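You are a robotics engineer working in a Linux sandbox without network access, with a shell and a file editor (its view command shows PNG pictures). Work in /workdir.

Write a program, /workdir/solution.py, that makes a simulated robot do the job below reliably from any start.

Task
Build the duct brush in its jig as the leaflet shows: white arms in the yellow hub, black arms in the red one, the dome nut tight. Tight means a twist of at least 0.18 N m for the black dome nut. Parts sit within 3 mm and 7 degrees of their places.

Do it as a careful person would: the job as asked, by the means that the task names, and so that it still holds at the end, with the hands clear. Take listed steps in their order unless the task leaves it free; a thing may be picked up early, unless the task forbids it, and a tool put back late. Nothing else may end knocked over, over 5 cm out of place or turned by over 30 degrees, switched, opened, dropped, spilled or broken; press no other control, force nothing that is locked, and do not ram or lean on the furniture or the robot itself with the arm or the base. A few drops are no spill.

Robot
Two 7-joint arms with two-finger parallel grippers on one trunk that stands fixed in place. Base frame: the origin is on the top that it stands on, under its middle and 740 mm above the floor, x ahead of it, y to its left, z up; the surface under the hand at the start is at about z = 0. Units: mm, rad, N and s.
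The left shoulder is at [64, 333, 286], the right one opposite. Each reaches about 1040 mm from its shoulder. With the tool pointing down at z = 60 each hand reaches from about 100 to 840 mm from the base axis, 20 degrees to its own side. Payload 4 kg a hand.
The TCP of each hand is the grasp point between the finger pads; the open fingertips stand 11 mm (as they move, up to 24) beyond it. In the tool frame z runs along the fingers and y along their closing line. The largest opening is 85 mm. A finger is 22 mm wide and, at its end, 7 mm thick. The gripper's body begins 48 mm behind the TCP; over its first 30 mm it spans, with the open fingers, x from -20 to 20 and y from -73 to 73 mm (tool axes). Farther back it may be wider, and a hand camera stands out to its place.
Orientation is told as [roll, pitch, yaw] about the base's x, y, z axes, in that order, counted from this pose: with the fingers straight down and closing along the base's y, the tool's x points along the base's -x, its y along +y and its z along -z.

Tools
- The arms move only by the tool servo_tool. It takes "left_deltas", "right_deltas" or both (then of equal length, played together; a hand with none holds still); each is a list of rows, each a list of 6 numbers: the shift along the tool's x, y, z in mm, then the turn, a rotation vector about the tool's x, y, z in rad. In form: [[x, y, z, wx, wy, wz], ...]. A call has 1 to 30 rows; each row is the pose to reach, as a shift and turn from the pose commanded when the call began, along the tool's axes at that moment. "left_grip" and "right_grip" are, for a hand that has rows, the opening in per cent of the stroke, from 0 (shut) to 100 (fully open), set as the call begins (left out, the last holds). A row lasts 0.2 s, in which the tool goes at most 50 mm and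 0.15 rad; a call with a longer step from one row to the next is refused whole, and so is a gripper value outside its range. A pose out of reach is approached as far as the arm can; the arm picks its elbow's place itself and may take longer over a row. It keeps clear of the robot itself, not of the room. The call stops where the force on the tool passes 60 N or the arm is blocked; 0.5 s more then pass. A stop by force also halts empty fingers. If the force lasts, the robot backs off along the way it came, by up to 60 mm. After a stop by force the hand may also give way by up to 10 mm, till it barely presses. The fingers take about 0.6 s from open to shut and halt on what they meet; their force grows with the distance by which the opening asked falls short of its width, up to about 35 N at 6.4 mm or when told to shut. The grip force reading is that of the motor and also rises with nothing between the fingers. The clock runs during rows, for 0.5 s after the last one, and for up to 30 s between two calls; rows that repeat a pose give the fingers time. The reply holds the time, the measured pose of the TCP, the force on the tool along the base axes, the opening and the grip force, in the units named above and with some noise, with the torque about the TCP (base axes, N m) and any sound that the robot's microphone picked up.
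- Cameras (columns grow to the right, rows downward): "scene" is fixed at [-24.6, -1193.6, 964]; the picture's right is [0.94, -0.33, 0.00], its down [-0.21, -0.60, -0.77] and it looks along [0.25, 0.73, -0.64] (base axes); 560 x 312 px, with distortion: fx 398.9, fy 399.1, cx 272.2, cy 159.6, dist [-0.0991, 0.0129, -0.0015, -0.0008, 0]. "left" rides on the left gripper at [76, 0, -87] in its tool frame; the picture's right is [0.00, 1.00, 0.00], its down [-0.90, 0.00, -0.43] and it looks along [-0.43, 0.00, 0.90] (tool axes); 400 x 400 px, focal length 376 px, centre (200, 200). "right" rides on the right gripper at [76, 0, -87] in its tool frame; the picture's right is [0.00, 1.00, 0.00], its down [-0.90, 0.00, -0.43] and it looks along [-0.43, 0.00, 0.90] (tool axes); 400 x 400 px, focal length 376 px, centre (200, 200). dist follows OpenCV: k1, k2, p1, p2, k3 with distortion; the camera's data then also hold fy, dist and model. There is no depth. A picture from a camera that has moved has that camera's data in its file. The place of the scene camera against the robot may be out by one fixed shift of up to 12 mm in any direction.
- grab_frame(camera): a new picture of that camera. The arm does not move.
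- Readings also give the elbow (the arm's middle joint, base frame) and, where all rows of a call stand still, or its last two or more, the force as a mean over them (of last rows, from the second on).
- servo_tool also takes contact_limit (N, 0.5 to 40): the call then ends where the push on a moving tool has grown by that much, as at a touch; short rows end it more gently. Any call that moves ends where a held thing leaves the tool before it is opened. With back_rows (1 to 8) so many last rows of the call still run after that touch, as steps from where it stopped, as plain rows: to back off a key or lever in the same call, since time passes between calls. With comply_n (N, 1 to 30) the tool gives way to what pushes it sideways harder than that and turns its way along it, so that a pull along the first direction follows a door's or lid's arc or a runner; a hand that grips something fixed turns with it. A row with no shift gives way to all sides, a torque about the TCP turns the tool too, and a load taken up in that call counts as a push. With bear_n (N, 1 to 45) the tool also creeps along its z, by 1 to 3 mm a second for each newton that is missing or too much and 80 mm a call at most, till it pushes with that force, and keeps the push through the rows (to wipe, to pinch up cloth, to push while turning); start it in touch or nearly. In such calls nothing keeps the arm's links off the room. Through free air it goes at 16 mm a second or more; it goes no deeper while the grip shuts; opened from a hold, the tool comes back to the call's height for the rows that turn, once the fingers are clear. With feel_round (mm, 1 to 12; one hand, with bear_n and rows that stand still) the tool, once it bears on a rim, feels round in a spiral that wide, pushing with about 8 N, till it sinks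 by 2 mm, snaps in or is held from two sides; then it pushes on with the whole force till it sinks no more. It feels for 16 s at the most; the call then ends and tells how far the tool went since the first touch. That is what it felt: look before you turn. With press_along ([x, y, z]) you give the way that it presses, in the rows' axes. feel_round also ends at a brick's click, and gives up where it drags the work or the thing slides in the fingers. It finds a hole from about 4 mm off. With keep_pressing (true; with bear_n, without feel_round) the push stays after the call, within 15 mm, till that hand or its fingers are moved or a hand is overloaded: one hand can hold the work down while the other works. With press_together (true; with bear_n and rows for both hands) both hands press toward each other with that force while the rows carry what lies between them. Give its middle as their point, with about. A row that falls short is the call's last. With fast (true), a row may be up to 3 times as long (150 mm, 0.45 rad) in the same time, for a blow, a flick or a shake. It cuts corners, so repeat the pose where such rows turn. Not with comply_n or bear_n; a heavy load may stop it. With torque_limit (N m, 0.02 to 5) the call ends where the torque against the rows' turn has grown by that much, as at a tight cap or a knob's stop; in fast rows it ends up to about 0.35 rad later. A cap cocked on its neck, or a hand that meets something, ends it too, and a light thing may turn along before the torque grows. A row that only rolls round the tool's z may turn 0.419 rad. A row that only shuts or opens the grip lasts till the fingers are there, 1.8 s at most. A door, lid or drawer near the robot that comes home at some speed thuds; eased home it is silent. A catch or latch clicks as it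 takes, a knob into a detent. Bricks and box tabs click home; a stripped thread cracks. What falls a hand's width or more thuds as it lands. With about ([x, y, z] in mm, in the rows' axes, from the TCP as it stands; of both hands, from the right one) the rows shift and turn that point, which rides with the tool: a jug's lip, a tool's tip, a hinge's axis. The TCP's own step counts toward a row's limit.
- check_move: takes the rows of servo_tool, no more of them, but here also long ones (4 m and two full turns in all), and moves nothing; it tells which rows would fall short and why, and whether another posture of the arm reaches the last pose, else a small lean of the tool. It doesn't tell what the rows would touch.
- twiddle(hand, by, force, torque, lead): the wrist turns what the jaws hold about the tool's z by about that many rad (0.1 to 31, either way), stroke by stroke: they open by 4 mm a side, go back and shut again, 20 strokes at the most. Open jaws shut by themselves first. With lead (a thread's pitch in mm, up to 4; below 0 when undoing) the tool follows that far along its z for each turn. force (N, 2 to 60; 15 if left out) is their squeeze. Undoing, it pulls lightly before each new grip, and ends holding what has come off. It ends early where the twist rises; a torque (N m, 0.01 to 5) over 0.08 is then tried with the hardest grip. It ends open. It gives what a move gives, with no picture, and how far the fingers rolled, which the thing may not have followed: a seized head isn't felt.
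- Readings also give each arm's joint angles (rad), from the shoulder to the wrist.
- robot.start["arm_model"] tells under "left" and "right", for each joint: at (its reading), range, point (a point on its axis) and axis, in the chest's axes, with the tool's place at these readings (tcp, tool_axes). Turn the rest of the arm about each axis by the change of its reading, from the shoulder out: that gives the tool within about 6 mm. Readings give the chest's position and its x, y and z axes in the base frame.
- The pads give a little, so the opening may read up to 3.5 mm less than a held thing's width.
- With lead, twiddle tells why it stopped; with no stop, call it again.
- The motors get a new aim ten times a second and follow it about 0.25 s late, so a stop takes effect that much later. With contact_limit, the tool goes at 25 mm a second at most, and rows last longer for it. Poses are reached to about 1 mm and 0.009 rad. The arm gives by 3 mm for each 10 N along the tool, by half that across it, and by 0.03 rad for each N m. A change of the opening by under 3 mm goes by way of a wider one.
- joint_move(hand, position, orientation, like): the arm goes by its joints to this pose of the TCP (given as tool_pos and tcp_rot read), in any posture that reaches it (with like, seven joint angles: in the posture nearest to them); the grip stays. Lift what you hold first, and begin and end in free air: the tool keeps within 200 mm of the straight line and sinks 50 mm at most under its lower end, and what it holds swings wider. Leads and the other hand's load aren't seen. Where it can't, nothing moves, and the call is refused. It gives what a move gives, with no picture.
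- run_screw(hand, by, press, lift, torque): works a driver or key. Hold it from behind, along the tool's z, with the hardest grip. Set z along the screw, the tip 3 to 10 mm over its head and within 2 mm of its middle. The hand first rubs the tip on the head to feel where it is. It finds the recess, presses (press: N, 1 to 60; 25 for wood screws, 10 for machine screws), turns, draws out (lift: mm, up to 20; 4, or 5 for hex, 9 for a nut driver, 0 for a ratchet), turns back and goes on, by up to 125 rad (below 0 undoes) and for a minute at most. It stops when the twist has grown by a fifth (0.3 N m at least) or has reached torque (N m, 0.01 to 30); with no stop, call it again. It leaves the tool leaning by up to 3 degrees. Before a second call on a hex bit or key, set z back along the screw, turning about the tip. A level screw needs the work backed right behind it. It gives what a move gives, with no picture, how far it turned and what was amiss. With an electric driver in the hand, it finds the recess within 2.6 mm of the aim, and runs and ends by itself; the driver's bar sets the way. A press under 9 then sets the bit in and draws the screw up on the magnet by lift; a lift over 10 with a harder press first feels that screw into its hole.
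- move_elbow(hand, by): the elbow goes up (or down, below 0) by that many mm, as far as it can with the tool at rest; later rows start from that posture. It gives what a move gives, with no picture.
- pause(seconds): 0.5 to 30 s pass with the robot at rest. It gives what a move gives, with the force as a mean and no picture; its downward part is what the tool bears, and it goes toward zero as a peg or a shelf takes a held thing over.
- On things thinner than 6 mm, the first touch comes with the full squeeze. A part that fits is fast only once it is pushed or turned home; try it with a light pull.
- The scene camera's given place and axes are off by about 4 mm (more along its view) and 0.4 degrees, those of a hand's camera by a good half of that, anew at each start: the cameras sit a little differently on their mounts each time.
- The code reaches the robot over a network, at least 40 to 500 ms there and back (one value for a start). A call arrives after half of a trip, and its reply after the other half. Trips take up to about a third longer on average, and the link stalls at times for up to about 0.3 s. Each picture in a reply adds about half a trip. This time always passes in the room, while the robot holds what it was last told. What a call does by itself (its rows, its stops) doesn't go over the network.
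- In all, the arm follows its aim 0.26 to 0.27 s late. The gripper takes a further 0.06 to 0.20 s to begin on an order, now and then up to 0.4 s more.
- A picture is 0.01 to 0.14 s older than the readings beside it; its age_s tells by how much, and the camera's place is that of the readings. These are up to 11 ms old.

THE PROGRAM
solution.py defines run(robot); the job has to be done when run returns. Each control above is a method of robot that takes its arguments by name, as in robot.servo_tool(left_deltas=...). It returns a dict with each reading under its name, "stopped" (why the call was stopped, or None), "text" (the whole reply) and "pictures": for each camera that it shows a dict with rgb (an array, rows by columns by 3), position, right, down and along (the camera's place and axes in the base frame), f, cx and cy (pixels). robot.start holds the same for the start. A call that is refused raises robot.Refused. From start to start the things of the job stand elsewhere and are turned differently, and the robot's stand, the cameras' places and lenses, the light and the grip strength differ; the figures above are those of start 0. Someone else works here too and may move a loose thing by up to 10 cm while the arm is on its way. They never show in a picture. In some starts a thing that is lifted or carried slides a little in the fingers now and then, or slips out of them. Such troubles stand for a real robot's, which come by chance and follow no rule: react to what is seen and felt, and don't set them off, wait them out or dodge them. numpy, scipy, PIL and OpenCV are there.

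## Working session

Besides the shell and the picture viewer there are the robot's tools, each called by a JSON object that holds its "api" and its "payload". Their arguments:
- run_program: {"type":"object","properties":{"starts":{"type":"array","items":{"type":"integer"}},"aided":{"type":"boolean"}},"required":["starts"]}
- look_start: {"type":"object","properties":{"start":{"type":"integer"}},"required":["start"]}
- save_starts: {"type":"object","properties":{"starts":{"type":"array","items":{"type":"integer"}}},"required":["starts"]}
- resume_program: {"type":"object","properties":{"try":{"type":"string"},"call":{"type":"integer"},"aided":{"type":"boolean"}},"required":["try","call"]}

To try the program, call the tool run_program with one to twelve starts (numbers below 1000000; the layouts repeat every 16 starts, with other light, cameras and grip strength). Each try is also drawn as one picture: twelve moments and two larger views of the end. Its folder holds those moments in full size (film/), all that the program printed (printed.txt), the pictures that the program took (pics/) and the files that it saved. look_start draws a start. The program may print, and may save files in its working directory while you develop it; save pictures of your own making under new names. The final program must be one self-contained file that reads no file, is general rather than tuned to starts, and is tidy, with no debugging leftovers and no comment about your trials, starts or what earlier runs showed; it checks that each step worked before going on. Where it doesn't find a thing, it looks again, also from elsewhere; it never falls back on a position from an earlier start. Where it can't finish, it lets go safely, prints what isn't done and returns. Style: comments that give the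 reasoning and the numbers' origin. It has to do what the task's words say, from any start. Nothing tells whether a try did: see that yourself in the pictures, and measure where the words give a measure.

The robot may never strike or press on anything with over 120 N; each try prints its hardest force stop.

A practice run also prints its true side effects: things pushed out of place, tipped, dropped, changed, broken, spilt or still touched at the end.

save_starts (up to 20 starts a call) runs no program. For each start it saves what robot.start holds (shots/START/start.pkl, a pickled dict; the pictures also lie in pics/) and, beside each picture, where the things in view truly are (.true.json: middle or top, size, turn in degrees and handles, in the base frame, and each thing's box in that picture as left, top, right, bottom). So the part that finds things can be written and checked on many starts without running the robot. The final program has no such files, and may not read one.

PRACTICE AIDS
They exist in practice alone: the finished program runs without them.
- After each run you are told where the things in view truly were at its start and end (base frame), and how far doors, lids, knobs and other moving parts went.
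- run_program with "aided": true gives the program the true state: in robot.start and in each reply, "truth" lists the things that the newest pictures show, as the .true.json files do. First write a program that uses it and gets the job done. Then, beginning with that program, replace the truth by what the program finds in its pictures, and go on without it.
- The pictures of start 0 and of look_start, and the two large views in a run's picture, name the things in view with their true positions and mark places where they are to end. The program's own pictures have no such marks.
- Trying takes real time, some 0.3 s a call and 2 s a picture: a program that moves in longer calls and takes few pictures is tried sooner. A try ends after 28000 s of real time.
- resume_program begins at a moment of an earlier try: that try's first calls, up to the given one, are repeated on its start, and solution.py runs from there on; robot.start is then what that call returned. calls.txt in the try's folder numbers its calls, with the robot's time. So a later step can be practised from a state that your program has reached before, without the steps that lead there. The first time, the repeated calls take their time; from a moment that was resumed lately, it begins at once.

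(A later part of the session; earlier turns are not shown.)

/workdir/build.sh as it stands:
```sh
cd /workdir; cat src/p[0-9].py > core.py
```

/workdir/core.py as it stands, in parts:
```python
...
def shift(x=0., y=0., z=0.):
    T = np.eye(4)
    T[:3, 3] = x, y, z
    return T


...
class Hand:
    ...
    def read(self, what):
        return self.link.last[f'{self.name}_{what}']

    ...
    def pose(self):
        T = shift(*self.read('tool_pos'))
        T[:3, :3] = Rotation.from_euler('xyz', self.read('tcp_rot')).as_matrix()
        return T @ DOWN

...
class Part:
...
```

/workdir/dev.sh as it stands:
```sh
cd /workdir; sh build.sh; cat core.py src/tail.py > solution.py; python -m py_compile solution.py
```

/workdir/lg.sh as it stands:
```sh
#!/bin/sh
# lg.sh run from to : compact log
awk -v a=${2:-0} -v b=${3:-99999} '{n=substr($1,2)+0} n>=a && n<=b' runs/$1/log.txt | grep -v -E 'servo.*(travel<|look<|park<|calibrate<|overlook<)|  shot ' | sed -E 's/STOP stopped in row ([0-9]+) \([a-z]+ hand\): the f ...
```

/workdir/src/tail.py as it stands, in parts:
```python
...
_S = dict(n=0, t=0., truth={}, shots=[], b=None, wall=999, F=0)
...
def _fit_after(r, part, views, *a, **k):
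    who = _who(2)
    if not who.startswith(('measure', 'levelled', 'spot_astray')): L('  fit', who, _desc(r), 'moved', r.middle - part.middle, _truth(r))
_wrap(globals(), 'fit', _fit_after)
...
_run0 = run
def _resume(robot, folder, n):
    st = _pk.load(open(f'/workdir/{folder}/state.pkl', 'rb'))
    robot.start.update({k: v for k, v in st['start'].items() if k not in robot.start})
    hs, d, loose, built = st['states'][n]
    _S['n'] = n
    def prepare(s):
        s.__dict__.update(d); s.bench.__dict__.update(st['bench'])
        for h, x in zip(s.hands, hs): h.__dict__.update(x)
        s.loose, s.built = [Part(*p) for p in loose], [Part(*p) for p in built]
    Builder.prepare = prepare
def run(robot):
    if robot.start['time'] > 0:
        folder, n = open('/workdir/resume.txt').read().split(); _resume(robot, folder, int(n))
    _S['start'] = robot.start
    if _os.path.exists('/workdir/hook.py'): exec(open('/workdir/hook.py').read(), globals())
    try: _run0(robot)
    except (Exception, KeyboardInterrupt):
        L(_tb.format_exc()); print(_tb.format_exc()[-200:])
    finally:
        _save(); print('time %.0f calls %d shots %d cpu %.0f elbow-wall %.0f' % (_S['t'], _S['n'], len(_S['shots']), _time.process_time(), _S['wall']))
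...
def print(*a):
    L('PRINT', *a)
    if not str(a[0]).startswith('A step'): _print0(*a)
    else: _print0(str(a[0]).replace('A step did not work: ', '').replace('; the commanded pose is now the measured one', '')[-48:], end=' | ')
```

```bash
cd /workdir; mv hook.py hook_seed3.py; python - <<'E'
s=open('src/tail.py').read()
s=s.replace('''def _resume(robot, folder, n):''','''def _resume(robot, folder, n, n1=None, kind=None, x=0, y=0):''')
s=s.replace('''    _S['n'] = n
    def prepare(s):''','''    _S['n'] = int(n1 or n); _S['cap'] = robot.start['time'] + 2500
    def prepare(s):''')
s=s.replace('''        s.loose, s.built = [Part(*p) for p in loose], [Part(*p) for p in built]
''','''        s.loose, s.built = [Part(*p) for p in loose], [Part(*p) for p in built]
        if n1:
            for h in s.hands: h.aim, h.parked = h.pose, h.pose[2, 3] > 600
            p = [p for p in s.loose if p.kind == kind][0]; p.pose, p.astray = shift(float(x), float(y)), True
''')
s=s.replace('''        folder, n = open('/workdir/resume.txt').read().split(); _resume(robot, folder, int(n))''','''        t, folder, n, *more = min((l.split() for l in open('/workdir/resume.txt')), key=lambda l: abs(float(l[0]) - robot.start['time']))
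        _resume(robot, folder, int(n), *more)''')
s=s.replace("if not who.startswith(('measure', 'levelled', 'spot_astray'))","if not who.startswith(('measure', 'levelled', 'spot_astray', '<genexpr>'))")
open('src/tail.py','w').write(s)
E
printf '2889 runs/023_start47 1028 1086 disc 355 -157\n1024 runs/023_start54 397 466 red 273 73\n' > resume.txt
sh dev.sh; grep -E '^ *(1085|1086|1087)\b' runs/023_start47/calls.txt | cut -c1-200;  grep -E '^ *(465|466|467)\b' runs/023_start54/calls.txt | cut -c1-200; head -3 runs/023_start54/calls.txt | cut -c1-200
```

```text
1085 2886.7 s servo_tool
1086 2889.1 s joint_move
1087 2895.2 s servo_tool
465 1021.8 s servo_tool
466 1024.0 s joint_move
467 1029.3 s servo_tool
1 1.1 s servo_tool
2 2.2 s servo_tool
3 10.1 s joint_move
```

{"api": "resume_program", "payload": {"try": "023_start54", "call": 466, "aided": true}}

```text
start 54: the program ran to its end; ended at 1024 s after 0 calls; force stops 0; side effects: none; picture: runs/024_start54/film.png
truly, at the start (base frame, mm): round jig middle [280.0, 34.0, 21.0], turned 130.0 degrees; hexagon arbor middle [130.0, 264.0, 58.0], turned 44.0 degrees; yellow hub middle [223.0, 435.0, 23.0], turned 20.0 degrees; white brush arm middle [381.0, 338.0, 24.0], turned 5.0 degrees; white brush arm middle [132.0, 184.0, 15.0], turned 177.0 degrees; white brush arm middle [443.0, 46.0, 15.0], turned -25.0 degrees; white brush arm middle [577.0, 269.0, 15.0], turned 72.0 degrees; white brush arm middle [584.0, 373.0, 15.0], turned -16.0 degrees; white brush arm middle [476.0, 474.0, 24.0], turned 73.0 degrees; red hub middle [284.0, -313.0, 23.0], turned -90.0 degrees; black brush arm middle [300.0, -185.0, 24.0], turned -90.0 degrees; black brush arm middle [392.0, -166.0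, 24.0], turned 0.0 degrees; black brush arm middle [373.0, 162.0, 15.0], turned 3.0 degrees; black brush arm middle [169.0, -344.0, 15.0], turned -137.0 degrees; black brush arm middle [441.0, -212.0, 24.0], turned -174.0 degrees; grey cover disc middle [419.0, -324.0, 18.0], turned 111.0 degrees
truly, at the end (base frame, mm): round jig middle [280.0, 34.0, 21.0], turned 130.0 degrees; yellow hub middle [280.0, 34.0, 61.0], turned -51.0 degrees; white brush arm middle [232.0, 92.0, 66.0], turned 130.0 degrees; white brush arm middle [205.0, 21.0, 66.0], turned -169.0 degrees; white brush arm middle [355.0, 45.0, 66.0], turned 7.0 degrees; white brush arm middle [253.0, -37.0, 66.0], turned -111.0 degrees; white brush arm middle [307.0, 105.0, 66.0], turned 69.0 degrees; red hub middle [330.0, -79.0, 14.0], turned 179.0 degrees; black brush arm middle [211.0, -150.0, 24.0], turned 122.0 degrees; black brush arm middle [300.0, -185.0, 24.0], turned -90.0 degrees; black brush arm middle [392.0, -166.0, 24.0], turned 0.0 degrees; black brush arm middle [341.0, 279.0, 24.0], turned 0.0 degrees; black brush arm middle [169.0, -344.0, 15.0], turned -137.0 degrees; black brush arm middle [441.0, -212.0, 24.0], turned -174.0 degrees; grey cover disc middle [419.0, -324.0, 18.0], turned 111.0 degrees
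astray = shift(float(x), float(y)), True
                                                                            ~~~~~^^^
TypeError: float() argument must be a string or a real number, not 'dict'

time 0 calls 466 shots 0 cpu 1 elbow-wall 999
```

```bash
cd /workdir; sed -i 's/for h, x in zip(s.hands, hs): h.__dict__.update(x)/for h, hd in zip(s.hands, hs): h.__dict__.update(hd)/' src/tail.py; sh dev.sh; grep -n "hd in zip" solution.py
```

```text
2309:        for h, hd in zip(s.hands, hs): h.__dict__.update(hd)
```

{"api": "resume_program", "payload": {"try": "023_start54", "call": 466, "aided": true}}

```text
start 54: the program ran to its end; ended at 2545 s after 575 calls; force stops 0; side effects: none; picture: runs/025_start54/film.png
truly, at the start (base frame, mm): round jig middle [280.0, 34.0, 21.0], turned 130.0 degrees; hexagon arbor middle [130.0, 264.0, 58.0], turned 44.0 degrees; yellow hub middle [223.0, 435.0, 23.0], turned 20.0 degrees; white brush arm middle [381.0, 338.0, 24.0], turned 5.0 degrees; white brush arm middle [132.0, 184.0, 15.0], turned 177.0 degrees; white brush arm middle [443.0, 46.0, 15.0], turned -25.0 degrees; white brush arm middle [577.0, 269.0, 15.0], turned 72.0 degrees; white brush arm middle [584.0, 373.0, 15.0], turned -16.0 degrees; white brush arm middle [476.0, 474.0, 24.0], turned 73.0 degrees; red hub middle [284.0, -313.0, 23.0], turned -90.0 degrees; black brush arm middle [300.0, -185.0, 24.0], turned -90.0 degrees; black brush arm middle [392.0, -166.0, 24.0], turned 0.0 degrees; black brush arm middle [373.0, 162.0, 15.0], turned 3.0 degrees; black brush arm middle [169.0, -344.0, 15.0], turned -137.0 degrees; black brush arm middle [441.0, -212.0, 24.0], turned -174.0 degrees; grey cover disc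 middle [419.0, -324.0, 18.0], turned 111.0 degrees
truly, at the end (base frame, mm): round jig middle [280.0, 34.0, 21.0], turned 130.0 degrees; white brush arm middle [355.0, 47.0, 66.0], turned 10.0 degrees; white brush arm middle [205.0, 21.0, 66.0], turned -170.0 degrees; white brush arm middle [254.0, -37.0, 66.0], turned -110.0 degrees; red hub middle [280.0, 34.0, 90.0], turned -51.0 degrees; black brush arm middle [209.0, 61.0, 94.0], turned 159.0 degrees; black brush arm middle [268.0, 109.0, 94.0], turned 99.0 degrees; black brush arm middle [351.0, 7.0, 94.0], turned -21.0 degrees; black brush arm middle [221.0, -14.0, 94.0], turned -141.0 degrees; grey cover disc middle [280.0, 35.0, 112.0], turned -179.0 degrees; black dome nut middle [280.0, 34.0, 138.0], turned -111.0 degrees
The brush is built and its nut is tight.
time 2545 calls 1041 shots 120 cpu 111 elbow-wall 119
```

```bash
cd /workdir; grep -E "ASTRAY|TROUBLE|UNBUILD|FORCED|SET ASIDE|HAND OVER|STEP|Rim" runs/025_start54/log.txt | cut -c1-220
```

```text
[466 0] STEP add ['red'] cpu 0
[492 1078]   ASTRAY red 7 views [273.  73.  14.] red [329.6 -77.6  13.9] yaw -112.4 lean 179.7 sup 0.87 | NEAR [330.0, -79.0, 14.0] yaw 179.0 tilt 180
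[492 1078] UNBUILD white [327.4 -23.2  65.9] yaw -50.8 lean 0.0 sup 0.00
[492 1078] SET ASIDE white [327.4 -23.2  65.9] yaw -50.8 lean 0.0 sup 0.00
[518 1170] SET ASIDE black [ 300.3 -185.5   24.2] yaw -90.3 lean 0.0 sup 0.00
[535 1210] UNBUILD white [253.4 -35.2  65.9] yaw -110.8 lean 0.0 sup 0.00
[535 1210] SET ASIDE white [253.4 -35.2  65.9] yaw -110.8 lean 0.0 sup 0.00
[554 1262] SET ASIDE black [ 391.  -165.2   23.9] yaw 2.7 lean 0.0 sup 0.00
[571 1300] UNBUILD white [354.   47.   65.9] yaw 9.2 lean 0.0 sup 0.00
[571 1300] SET ASIDE white [354.   47.   65.9] yaw 9.2 lean 0.0 sup 0.00
[586 1342] SET ASIDE red [329.9 -80.   14.5] yaw -112.4 lean 179.0 sup 0.00
[589 1350]  close_on left red RimGrasp cost 2.0 slack 0.65 tilt 49 [array([353.5, -21.9,  34.5]), array([348.2, -34.8,  34.7]), array([340.6, -54.7,  90.9])]
[621 1445]   ASTRAY red 5 views [641.3 380.2  40.8] red [630.3 388.5  13.6] yaw 157.1 lean 0.2 sup 0.94 | NEAR [630.0, 390.0, 14.0] yaw 37.0 tilt 0
[621 1445] SET ASIDE red [630.3 388.5  13.6] yaw 157.1 lean 0.2 sup 0.00
[688 1605] STEP add ['white'] cpu 74
[713 1675] STEP add ['white'] cpu 77
[739 1734] STEP add ['red'] cpu 80
[773 1803] STEP add ['black'] cpu 83
[801 1853] STEP add ['black'] cpu 86
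[831 1921] STEP add ['black'] cpu 89
[860 1981] STEP add ['black'] cpu 92
[883 2032] STEP add ['black'] cpu 94
[906 2075] STEP add ['black'] cpu 97
[914 2085] SET ASIDE black [ 169.5 -343.6   14.6] yaw -137.0 lean 0.0 sup 0.00
[951 2157] STEP add ['disc'] cpu 103
[983 2220] STEP add ['nut'] cpu 106
[997 2252] HAND OVER
```

View /workdir/runs/025_start54/film.png

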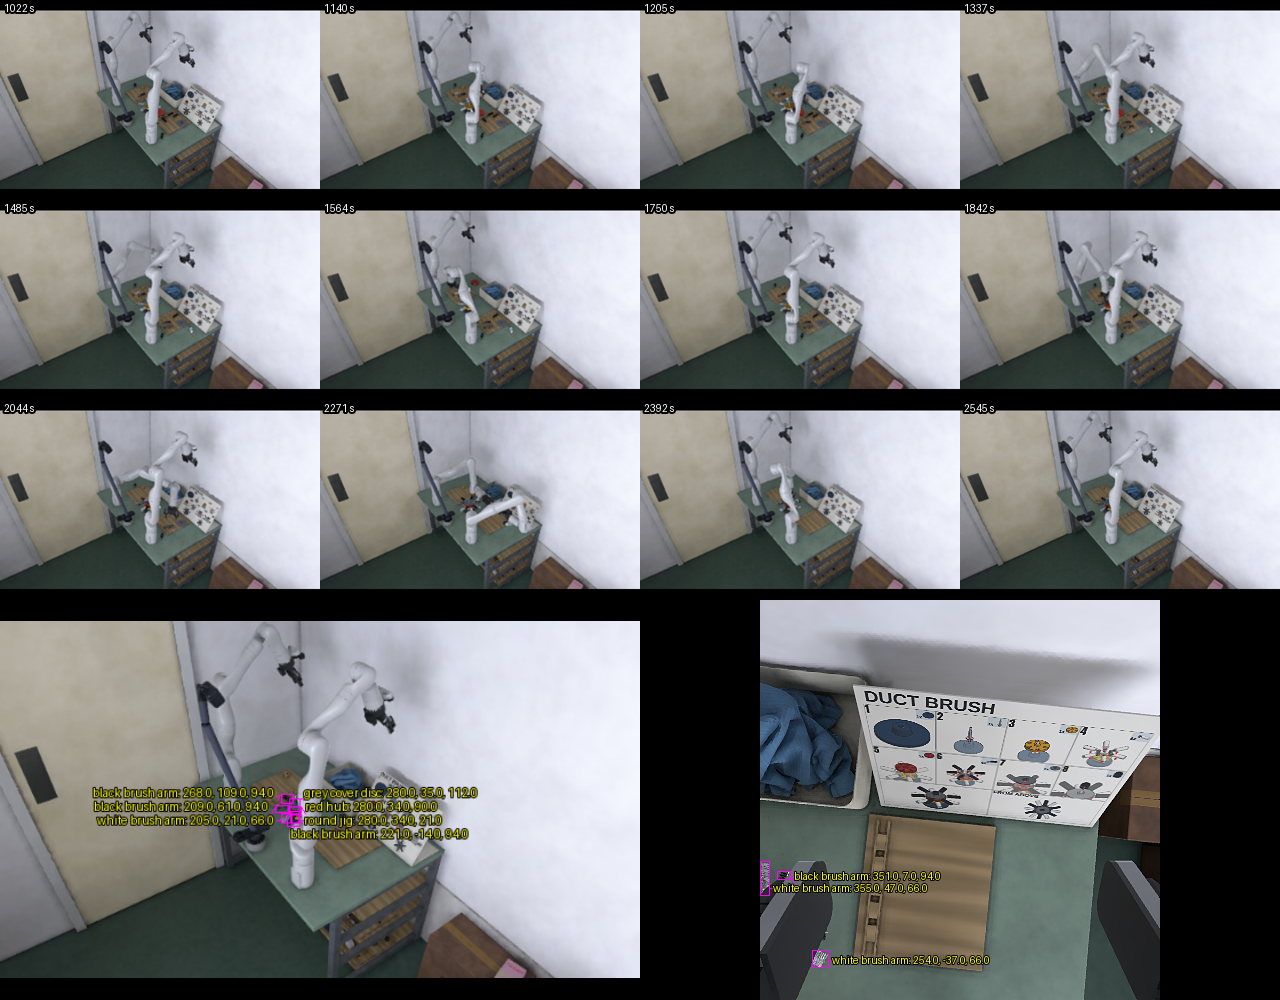

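```bash
cd /workdir; W=200 ./lg.sh 025_start54 586 604 | grep -v "fit <gen"; sed -n 262,400p src/p3.py
```

```text
[586 1342] measure red [329.9 -80. 14.5] yaw -112.4 lean 179.0 sup 0.68 moved [ 0.3 -2.1 0.5] | TRUE yaw 179.0 tilt 180 d [-0.1 -1. 0.5]
[586 1342] SET ASIDE red [329.9 -80. 14.5] yaw -112.4 lean 179.0 sup 0.00
[588 1350] servo l 29 [366.6 10.9 64.3] F [0.1 0.4 0.1] w 33.7 {'left_grip': 39.8} drive<reach_for<pick
[589 1350] fit reach_for<pick red [329.2 -80. 14.4] yaw -112.4 lean 179.0 sup 0.53 moved [-0.6 -0.1 -0.1] | TRUE yaw 179.0 tilt 180 d [-0.8 -1. 0.4]
[589 1350] close_on left red RimGrasp cost 2.0 slack 0.65 tilt 49 [array([353.5, -21.9, 34.5]), array([348.2, -34.8, 34.7]), array([340.6, -54.7, 90.9])]
[590 1353] servo l 12 [353.8 -22.1 35.6] F [ 0. -0.7 -2.2] w 33.7 {'contact_limit': 4} close_on<reach_for<pick
[591 1355] servo l 4 [348.4 -34.6 35.4] F [ 0.2 0.9 -0.1] w 33.7 {'contact_limit': 4} close_on<reach_for<pick
[592 1358] servo l 12 [339.7 -55. 90.9] F [-0.9 0.1 -0.9] w 33.7 {'contact_limit': 5} close_on<reach_for<pick
[593 1359] servo l 1 [340.2 -55. 91.1] F [0. 0.6 0.2] w 16.1 {'left_grip': 0.0} grip<close_on<reach_for
[594 1362] servo l 11 [363.6 -3. 141.2] F [ 0. -0.3 -1.2] w 16.1 pick<set_aside
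[598 1381] servo l 9 [596.1 406.6 77.8] F [-0.1 0.8 -0.6] w 16.1 {'contact_limit': 4} TOUCH put_down<set_aside<rescue
[599 1382] servo l 1 [595. 406.7 77.6] F [-1.1 -0.3 -1.1] w 32.5 {'left_grip': 37.4} grip<let_go<put_down
[600 1385] servo l 12 [581.3 414.7 33.3] F [-0.8 -0.1 -0.3] w 32.5 {'contact_limit': 4} let_go<put_down<set_aside
[601 1387] servo l 5 [565.2 425.7 33.9] F [-0.7 -0.9 -0.5] w 32.0 {'contact_limit': 4} let_go<put_down<set_aside
[602 1389] servo l 5 [535.1 441.4 63. ] F [-0.2 -1. -0.3] w 32.0 let_go<put_down<set_aside
        return best
    # An arm stands on its block, or lies on a side or on its back, the bristles lifting its tip by 14 degrees.
    ways = [shift()] + [shift(x=x) @ turn(y=-0.24) @ shift(z=7.5) @ turn(x=roll) @ shift(z=-18)
                        for x, roll in ((0, PI / 2), (0, -PI / 2), (6, PI))]
    # A dull block is found up to 13 mm off, and a fit reaches about 6 mm.
    fits = [fit(Part(kind, guess.pose @ start @ way), views, [20, 20, 20, 0.06, 0.3, 0.3])
            for way, start in product(ways, (shift(), shift(z=8), shift(x=-8), shift(x=8)))]
    return levelled(max(fits, key=lambda part: part.support - (part.bulk()[:, 2].min() < -4)), views, 0.075)


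def carve(colour, views, grid, levels, known, bench):
    """For each spot in space, the views that show this colour there less twice those that do not.

    A view has no say where a known part stands before the spot or shows the same colour behind it,
    nor where it looks at anything but the open table: basket, leaflet and robot are as white as the bristles.
    """
    votes = np.zeros((len(levels), *grid.blank().shape), np.float32)
    # White and black both count as grey.
    alike = dict(white=('white', 'grey'), grey=('white', 'grey', 'black')).get(colour, (colour,))
    pieces = [(piece, np.inf if COLOURS[part.kind] in alike else piece[:, 2].max())
              for part in known for piece in part.solids()]
    for view in views:
        vote = (3 * ramp(blur(view.maps[colour], 1.5), 0.15, 0.55) - 2) * view.free * bench.open_in(view)
        for i in range(len(levels))[::-1]:
            vote *= view.beside([piece for piece, top in pieces if levels[i] < top <= np.r_[levels, np.inf][i + 1]], 2)
            votes[i] += grid.lay(view, vote, levels[i])
    votes[:, ~bench.grid.at(bench.open, grid.xy)] = -2
    for i, z in enumerate(levels):
        for piece, _ in pieces:
            if piece[:, 2].min() + 2 < z < piece[:, 2].max() - 2:
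                votes[i][grid.footprint(piece)] = -2
    return votes


def spot_astray(kind, views, around, known, bench):
    """A part at any height and slant within 190 mm of a point, apart from the known ones; or None."""
    grid, levels = Grid(around[:2] - 190, around[:2] + 190, 3.), np.arange(0., 160, 3)
    votes = carve(COLOURS[kind], views, grid, levels, known, bench).clip(-2, 3)
    cloud = np.argwhere(ndimage.gaussian_filter(votes, 1) > 0.8)[:, ::-1] * 3. + [*grid.low, 0]
    if not len(cloud):
        return None
    # Poses are drawn at random, then ever closer round the best, for the most votes on the part's largest piece.
    piece = SOLIDS[kind][dict(white=1, black=1, arbor=2).get(kind, 0)]
    random, centre = np.random.default_rng(0), piece.mean(0)
    a, b = (piece[random.integers(len(piece), size=150)] - centre for _ in range(2))
    # Black bristles are so sparse at their ends that only their core shows.
    body = (a + (b - a) * random.random((150, 1))) * ([0.9, 0.7, 0.7] if kind == 'black' else 0.9)
    places, turns = cloud[random.integers(len(cloud), size=3000)], Rotation.random(3000, random)
    for spread in 0.7 ** np.arange(9):
        cells = (np.einsum('nij,kj->ink', turns.as_matrix(), body) + (places - [*grid.low, 0]).T[..., None]) / 3
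        scores = ndimage.map_coordinates(votes, cells[::-1], order=1, cval=-2).mean(1)
        best = np.argsort(-scores)[:60].repeat(30)
        pose = shift(*places[best[0]]) @ turn(*turns[best[0]].as_rotvec())
        places = places[best] + random.normal(0, 8 * spread, (len(best), 3))
        turns = Rotation.from_rotvec(random.normal(0, 0.4 * spread, (len(best), 3))) * turns[best]
    if scores.max() < 0.8:
        return None
    # That leaves open which way round it lies, which the edges have to tell.
    covers = [piece for part in known for piece in part.solids() if piece[:, 2].mean() > pose[2, 3]]
    if kind == 'nut':
        return measure(Part(kind, shift(*pose[:3, 3] - centre)), views, covers)
    if kind in ARMS:
        ways = [pose @ turn(z=end) @ turn(x=k * PI / 4) for end, k in product((0, PI), range(8))]
    elif kind == 'arbor':
        ways = [pose @ turn(x=end) for end in (0, PI)]
    else:
        ways = [pose, pose @ turn(x=PI)] + [shift(*pose[:3, 3]) @ turn(z=k * PI / 4) @ turn(y=tilt)
                                            for k, tilt in product(range(8), (0.2, 0.6))]
        rims = outlines(Part(kind, shift()))[:2]
        fits = sorted((fit(Part(kind, way @ shift(*-centre)), views, LOOSE * NO_SPIN, (16, 8, 4, 3), covers, rims) for way in ways),
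                      key=lambda part: part.support)
        return max((measure(part, views, covers) for part in fits[-4:]), key=lambda part: part.support)
    fits = [fit(Part(kind, way @ shift(*-centre)), views, [4, 2, 2, 0.1, 0.03, 0.03], covers=covers, pivot=shift(*centre))
            for way in ways]
    return max(fits, key=lambda part: part.support)


# ---------------------------------------------------------------- the bench

def square(grid, size):
    return np.ones((int(size / grid.cell) | 1,) * 2, np.uint8)


def solid_blocks(grid, mask, size):
    """What is left of a mask where squares of this size fit in, once its holes are filled."""
    return cv2.morphologyEx(np.uint8(ndimage.binary_fill_holes(mask)), cv2.MORPH_OPEN, square(grid, size)) > 0


def table_edges(grid, views):
    """The table's front, right and left edge, as far as it has been seen."""
    maps, seen = grid.mosaic(views, ('green', 'light'), 0.)
    xs, ys = (grid.low[i] + grid.cell * np.flatnonzero((maps['green'] > 0.5).sum(i) * grid.cell > 60) for i in (0, 1))
    if not len(xs) or not len(ys):
        raise Trouble('the pictures show no table')
    # The floor is green too, but darker by 0.45 or more (log); no other step of over 0.16 runs the table's whole depth.
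    x, y = grid.xy[0, :, 0], grid.xy[:, 0, 1]
    light = ndimage.uniform_filter1d(np.log(maps['light'] + 0.05), 9, axis=1)
    step = (np.roll(light, 3, 0) - np.roll(light, -3, 0)) * np.roll(seen, 3, 0) * np.roll(seen, -3, 0)
    drops = y[np.percentile(step[:, (x > 40) & (x < 500)] * np.sign(y)[:, None], 25, axis=1) > 0.3]
    return xs[-1], max([ys[0], *drops[drops < 0]]), min([ys[-1], *drops[drops > 0]])


class Bench:
    """The walls and the height of all that stands on the table, other than the parts."""

    def __init__(self, shoulders):
        """Until it has been seen, the table is taken to be full, and a wall to stand right by the left arm."""
        self.grid, self.shoulders = Grid((-60, -900), (860, 900), 2.), shoulders
        self.walls = [680., -2000., 442.]       # front, right, left
        self.height = np.float32(np.interp(self.grid.xy[..., 0], [560, 700], [170, 330]))
        self.table = self.open = None
        self.trust = self.grid.blank() + 1      # it falls where a part seemed to lie, but did not

    def learn(self, views):
        grid = self.grid
        x, y = grid.xy[..., 0], grid.xy[..., 1]
        maps, seen = grid.mosaic(views, ('wood', 'white', 'ground'), 5.)
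        front, right, left = table_edges(grid, views)
        self.table = (x < front) & (y > right) & (y < left)

        def walled(beyond):     # walls are white; an edge that was not seen counts as one
            strip = seen & (beyond > 15) & (beyond < 60)
            return strip.sum() < 200 or maps['white'][strip].mean() > 0.5
        self.walls = [front, right if walled(right - y) else -2000., left if walled(y - left) else 2000.]

        self.height = grid.blank()
        boards = cv2.morphologyEx(np.uint8((maps['wood'] > 0.5) & self.table), cv2.MORPH_OPEN, square(grid, 14))
        for contour in cv2.findContours(boards, cv2.RETR_EXTERNAL, cv2.CHAIN_APPROX_SIMPLE)[0]:
            if cv2.contourArea(contour) * grid.cell ** 2 > 150 ** 2:
                self.add_board(cv2.boxPoints(cv2.minAreaRect(contour)) * grid.cell + grid.low, (left + right) / 2)

        # The basket shows sharply on the level of its rim, 105 mm; the cloth in it may stand higher.
        back = self.table & (x > 300)
        tall = solid_blocks(grid, (grid.mosaic(views, ('ground',), 105.)[0]['ground'] < 0.7) & back, 140)
        self.height[tall] = 108
        self.height[ndimage.binary_erosion(tall, iterations=15)] = 135
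        # The white leaflet leans back by 40 degrees, up to 300 mm; its foot lies 16 mm before its white face.
        white = blur(maps['white'], 20) > 0.55 * blur(np.float32(seen & (maps['ground'] < 0.7)), 20)
        leaflet = solid_blocks(grid, (tall | (maps['ground'] < 0.7)) & back & white, 100)
```

```bash
cd /workdir; sh build.sh; python -m pyflakes core.py 2>&1 | head; wc core.py; grep -n -i -E "start [0-9]|trial|earlier run|debug|todo|xxx|print\(|open\(|truth" core.py; awk 'length>130' core.py | wc -l; python - <<'E'
import ast,re
s=open('/workdir/core.py').read()
t=ast.parse(s)
names=[]
for n in ast.walk(t):
    if isinstance(n,(ast.FunctionDef,ast.ClassDef)): names.append(n.name)
for n in t.body:
    if isinstance(n,ast.Assign):
        for x in n.targets:
            names+= [e.id for e in ast.walk(x) if isinstance(e,ast.Name)]
for n in set(names):
    if len(re.findall(r'\b'+n+r'\b',s))<2: print('unused',n)
E
```

```text
python3.13: No module named pyflakes
  2211  14704 115428 core.py
211:        todo = list(poses)
212:        while todo:
215:            while todo and len(rows) < 30 and gap(self.aim, at)[1] < 2.6:
216:                far, angle = gap(at, todo[0])
218:                at = between(at, todo[0], 1 / n)
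221:                    todo.pop(0)
466:    def footprint(self, piece, grow=0.):
572:        covered = np.any([grid.footprint(piece, 5) for piece in part.solids()], 0)
871:                votes[i][grid.footprint(piece)] = -2
1001:            self.height[self.grid.footprint(piece)] = top
1021:                free &= ~grid.footprint(piece, 4)
1058:            under = self.grid.footprint(piece)
1925:        swept = grid.footprint(np.vstack([jig.solids()[0], apply(way, jig.solids()[0])]), 10)
2172:                print(f'A step did not work: {trouble}.')
2201:                print(f'The {hand.name} hand stays where it is: {trouble}.')
2208:        print('The brush is built and its nut is tight.')
2210:        print(f'Not done, as {trouble}: ' + ', '.join(NAMES[kind] for kind in builder.to_do))
5
```

```bash
cd /workdir; cp -r src v/src_bak6; cp core.py solution.py; cp core.py v/final_A.py; python -m py_compile solution.py; tail -12 solution.py
```

```text
            except Trouble as trouble:
                print(f'The {hand.name} hand stays where it is: {trouble}.')


def run(robot):
    builder = Builder(robot)
    try:
        builder.build()
        print('The brush is built and its nut is tight.')
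    except Trouble as trouble:
        print(f'Not done, as {trouble}: ' + ', '.join(NAMES[kind] for kind in builder.to_do))
    builder.withdraw()
```

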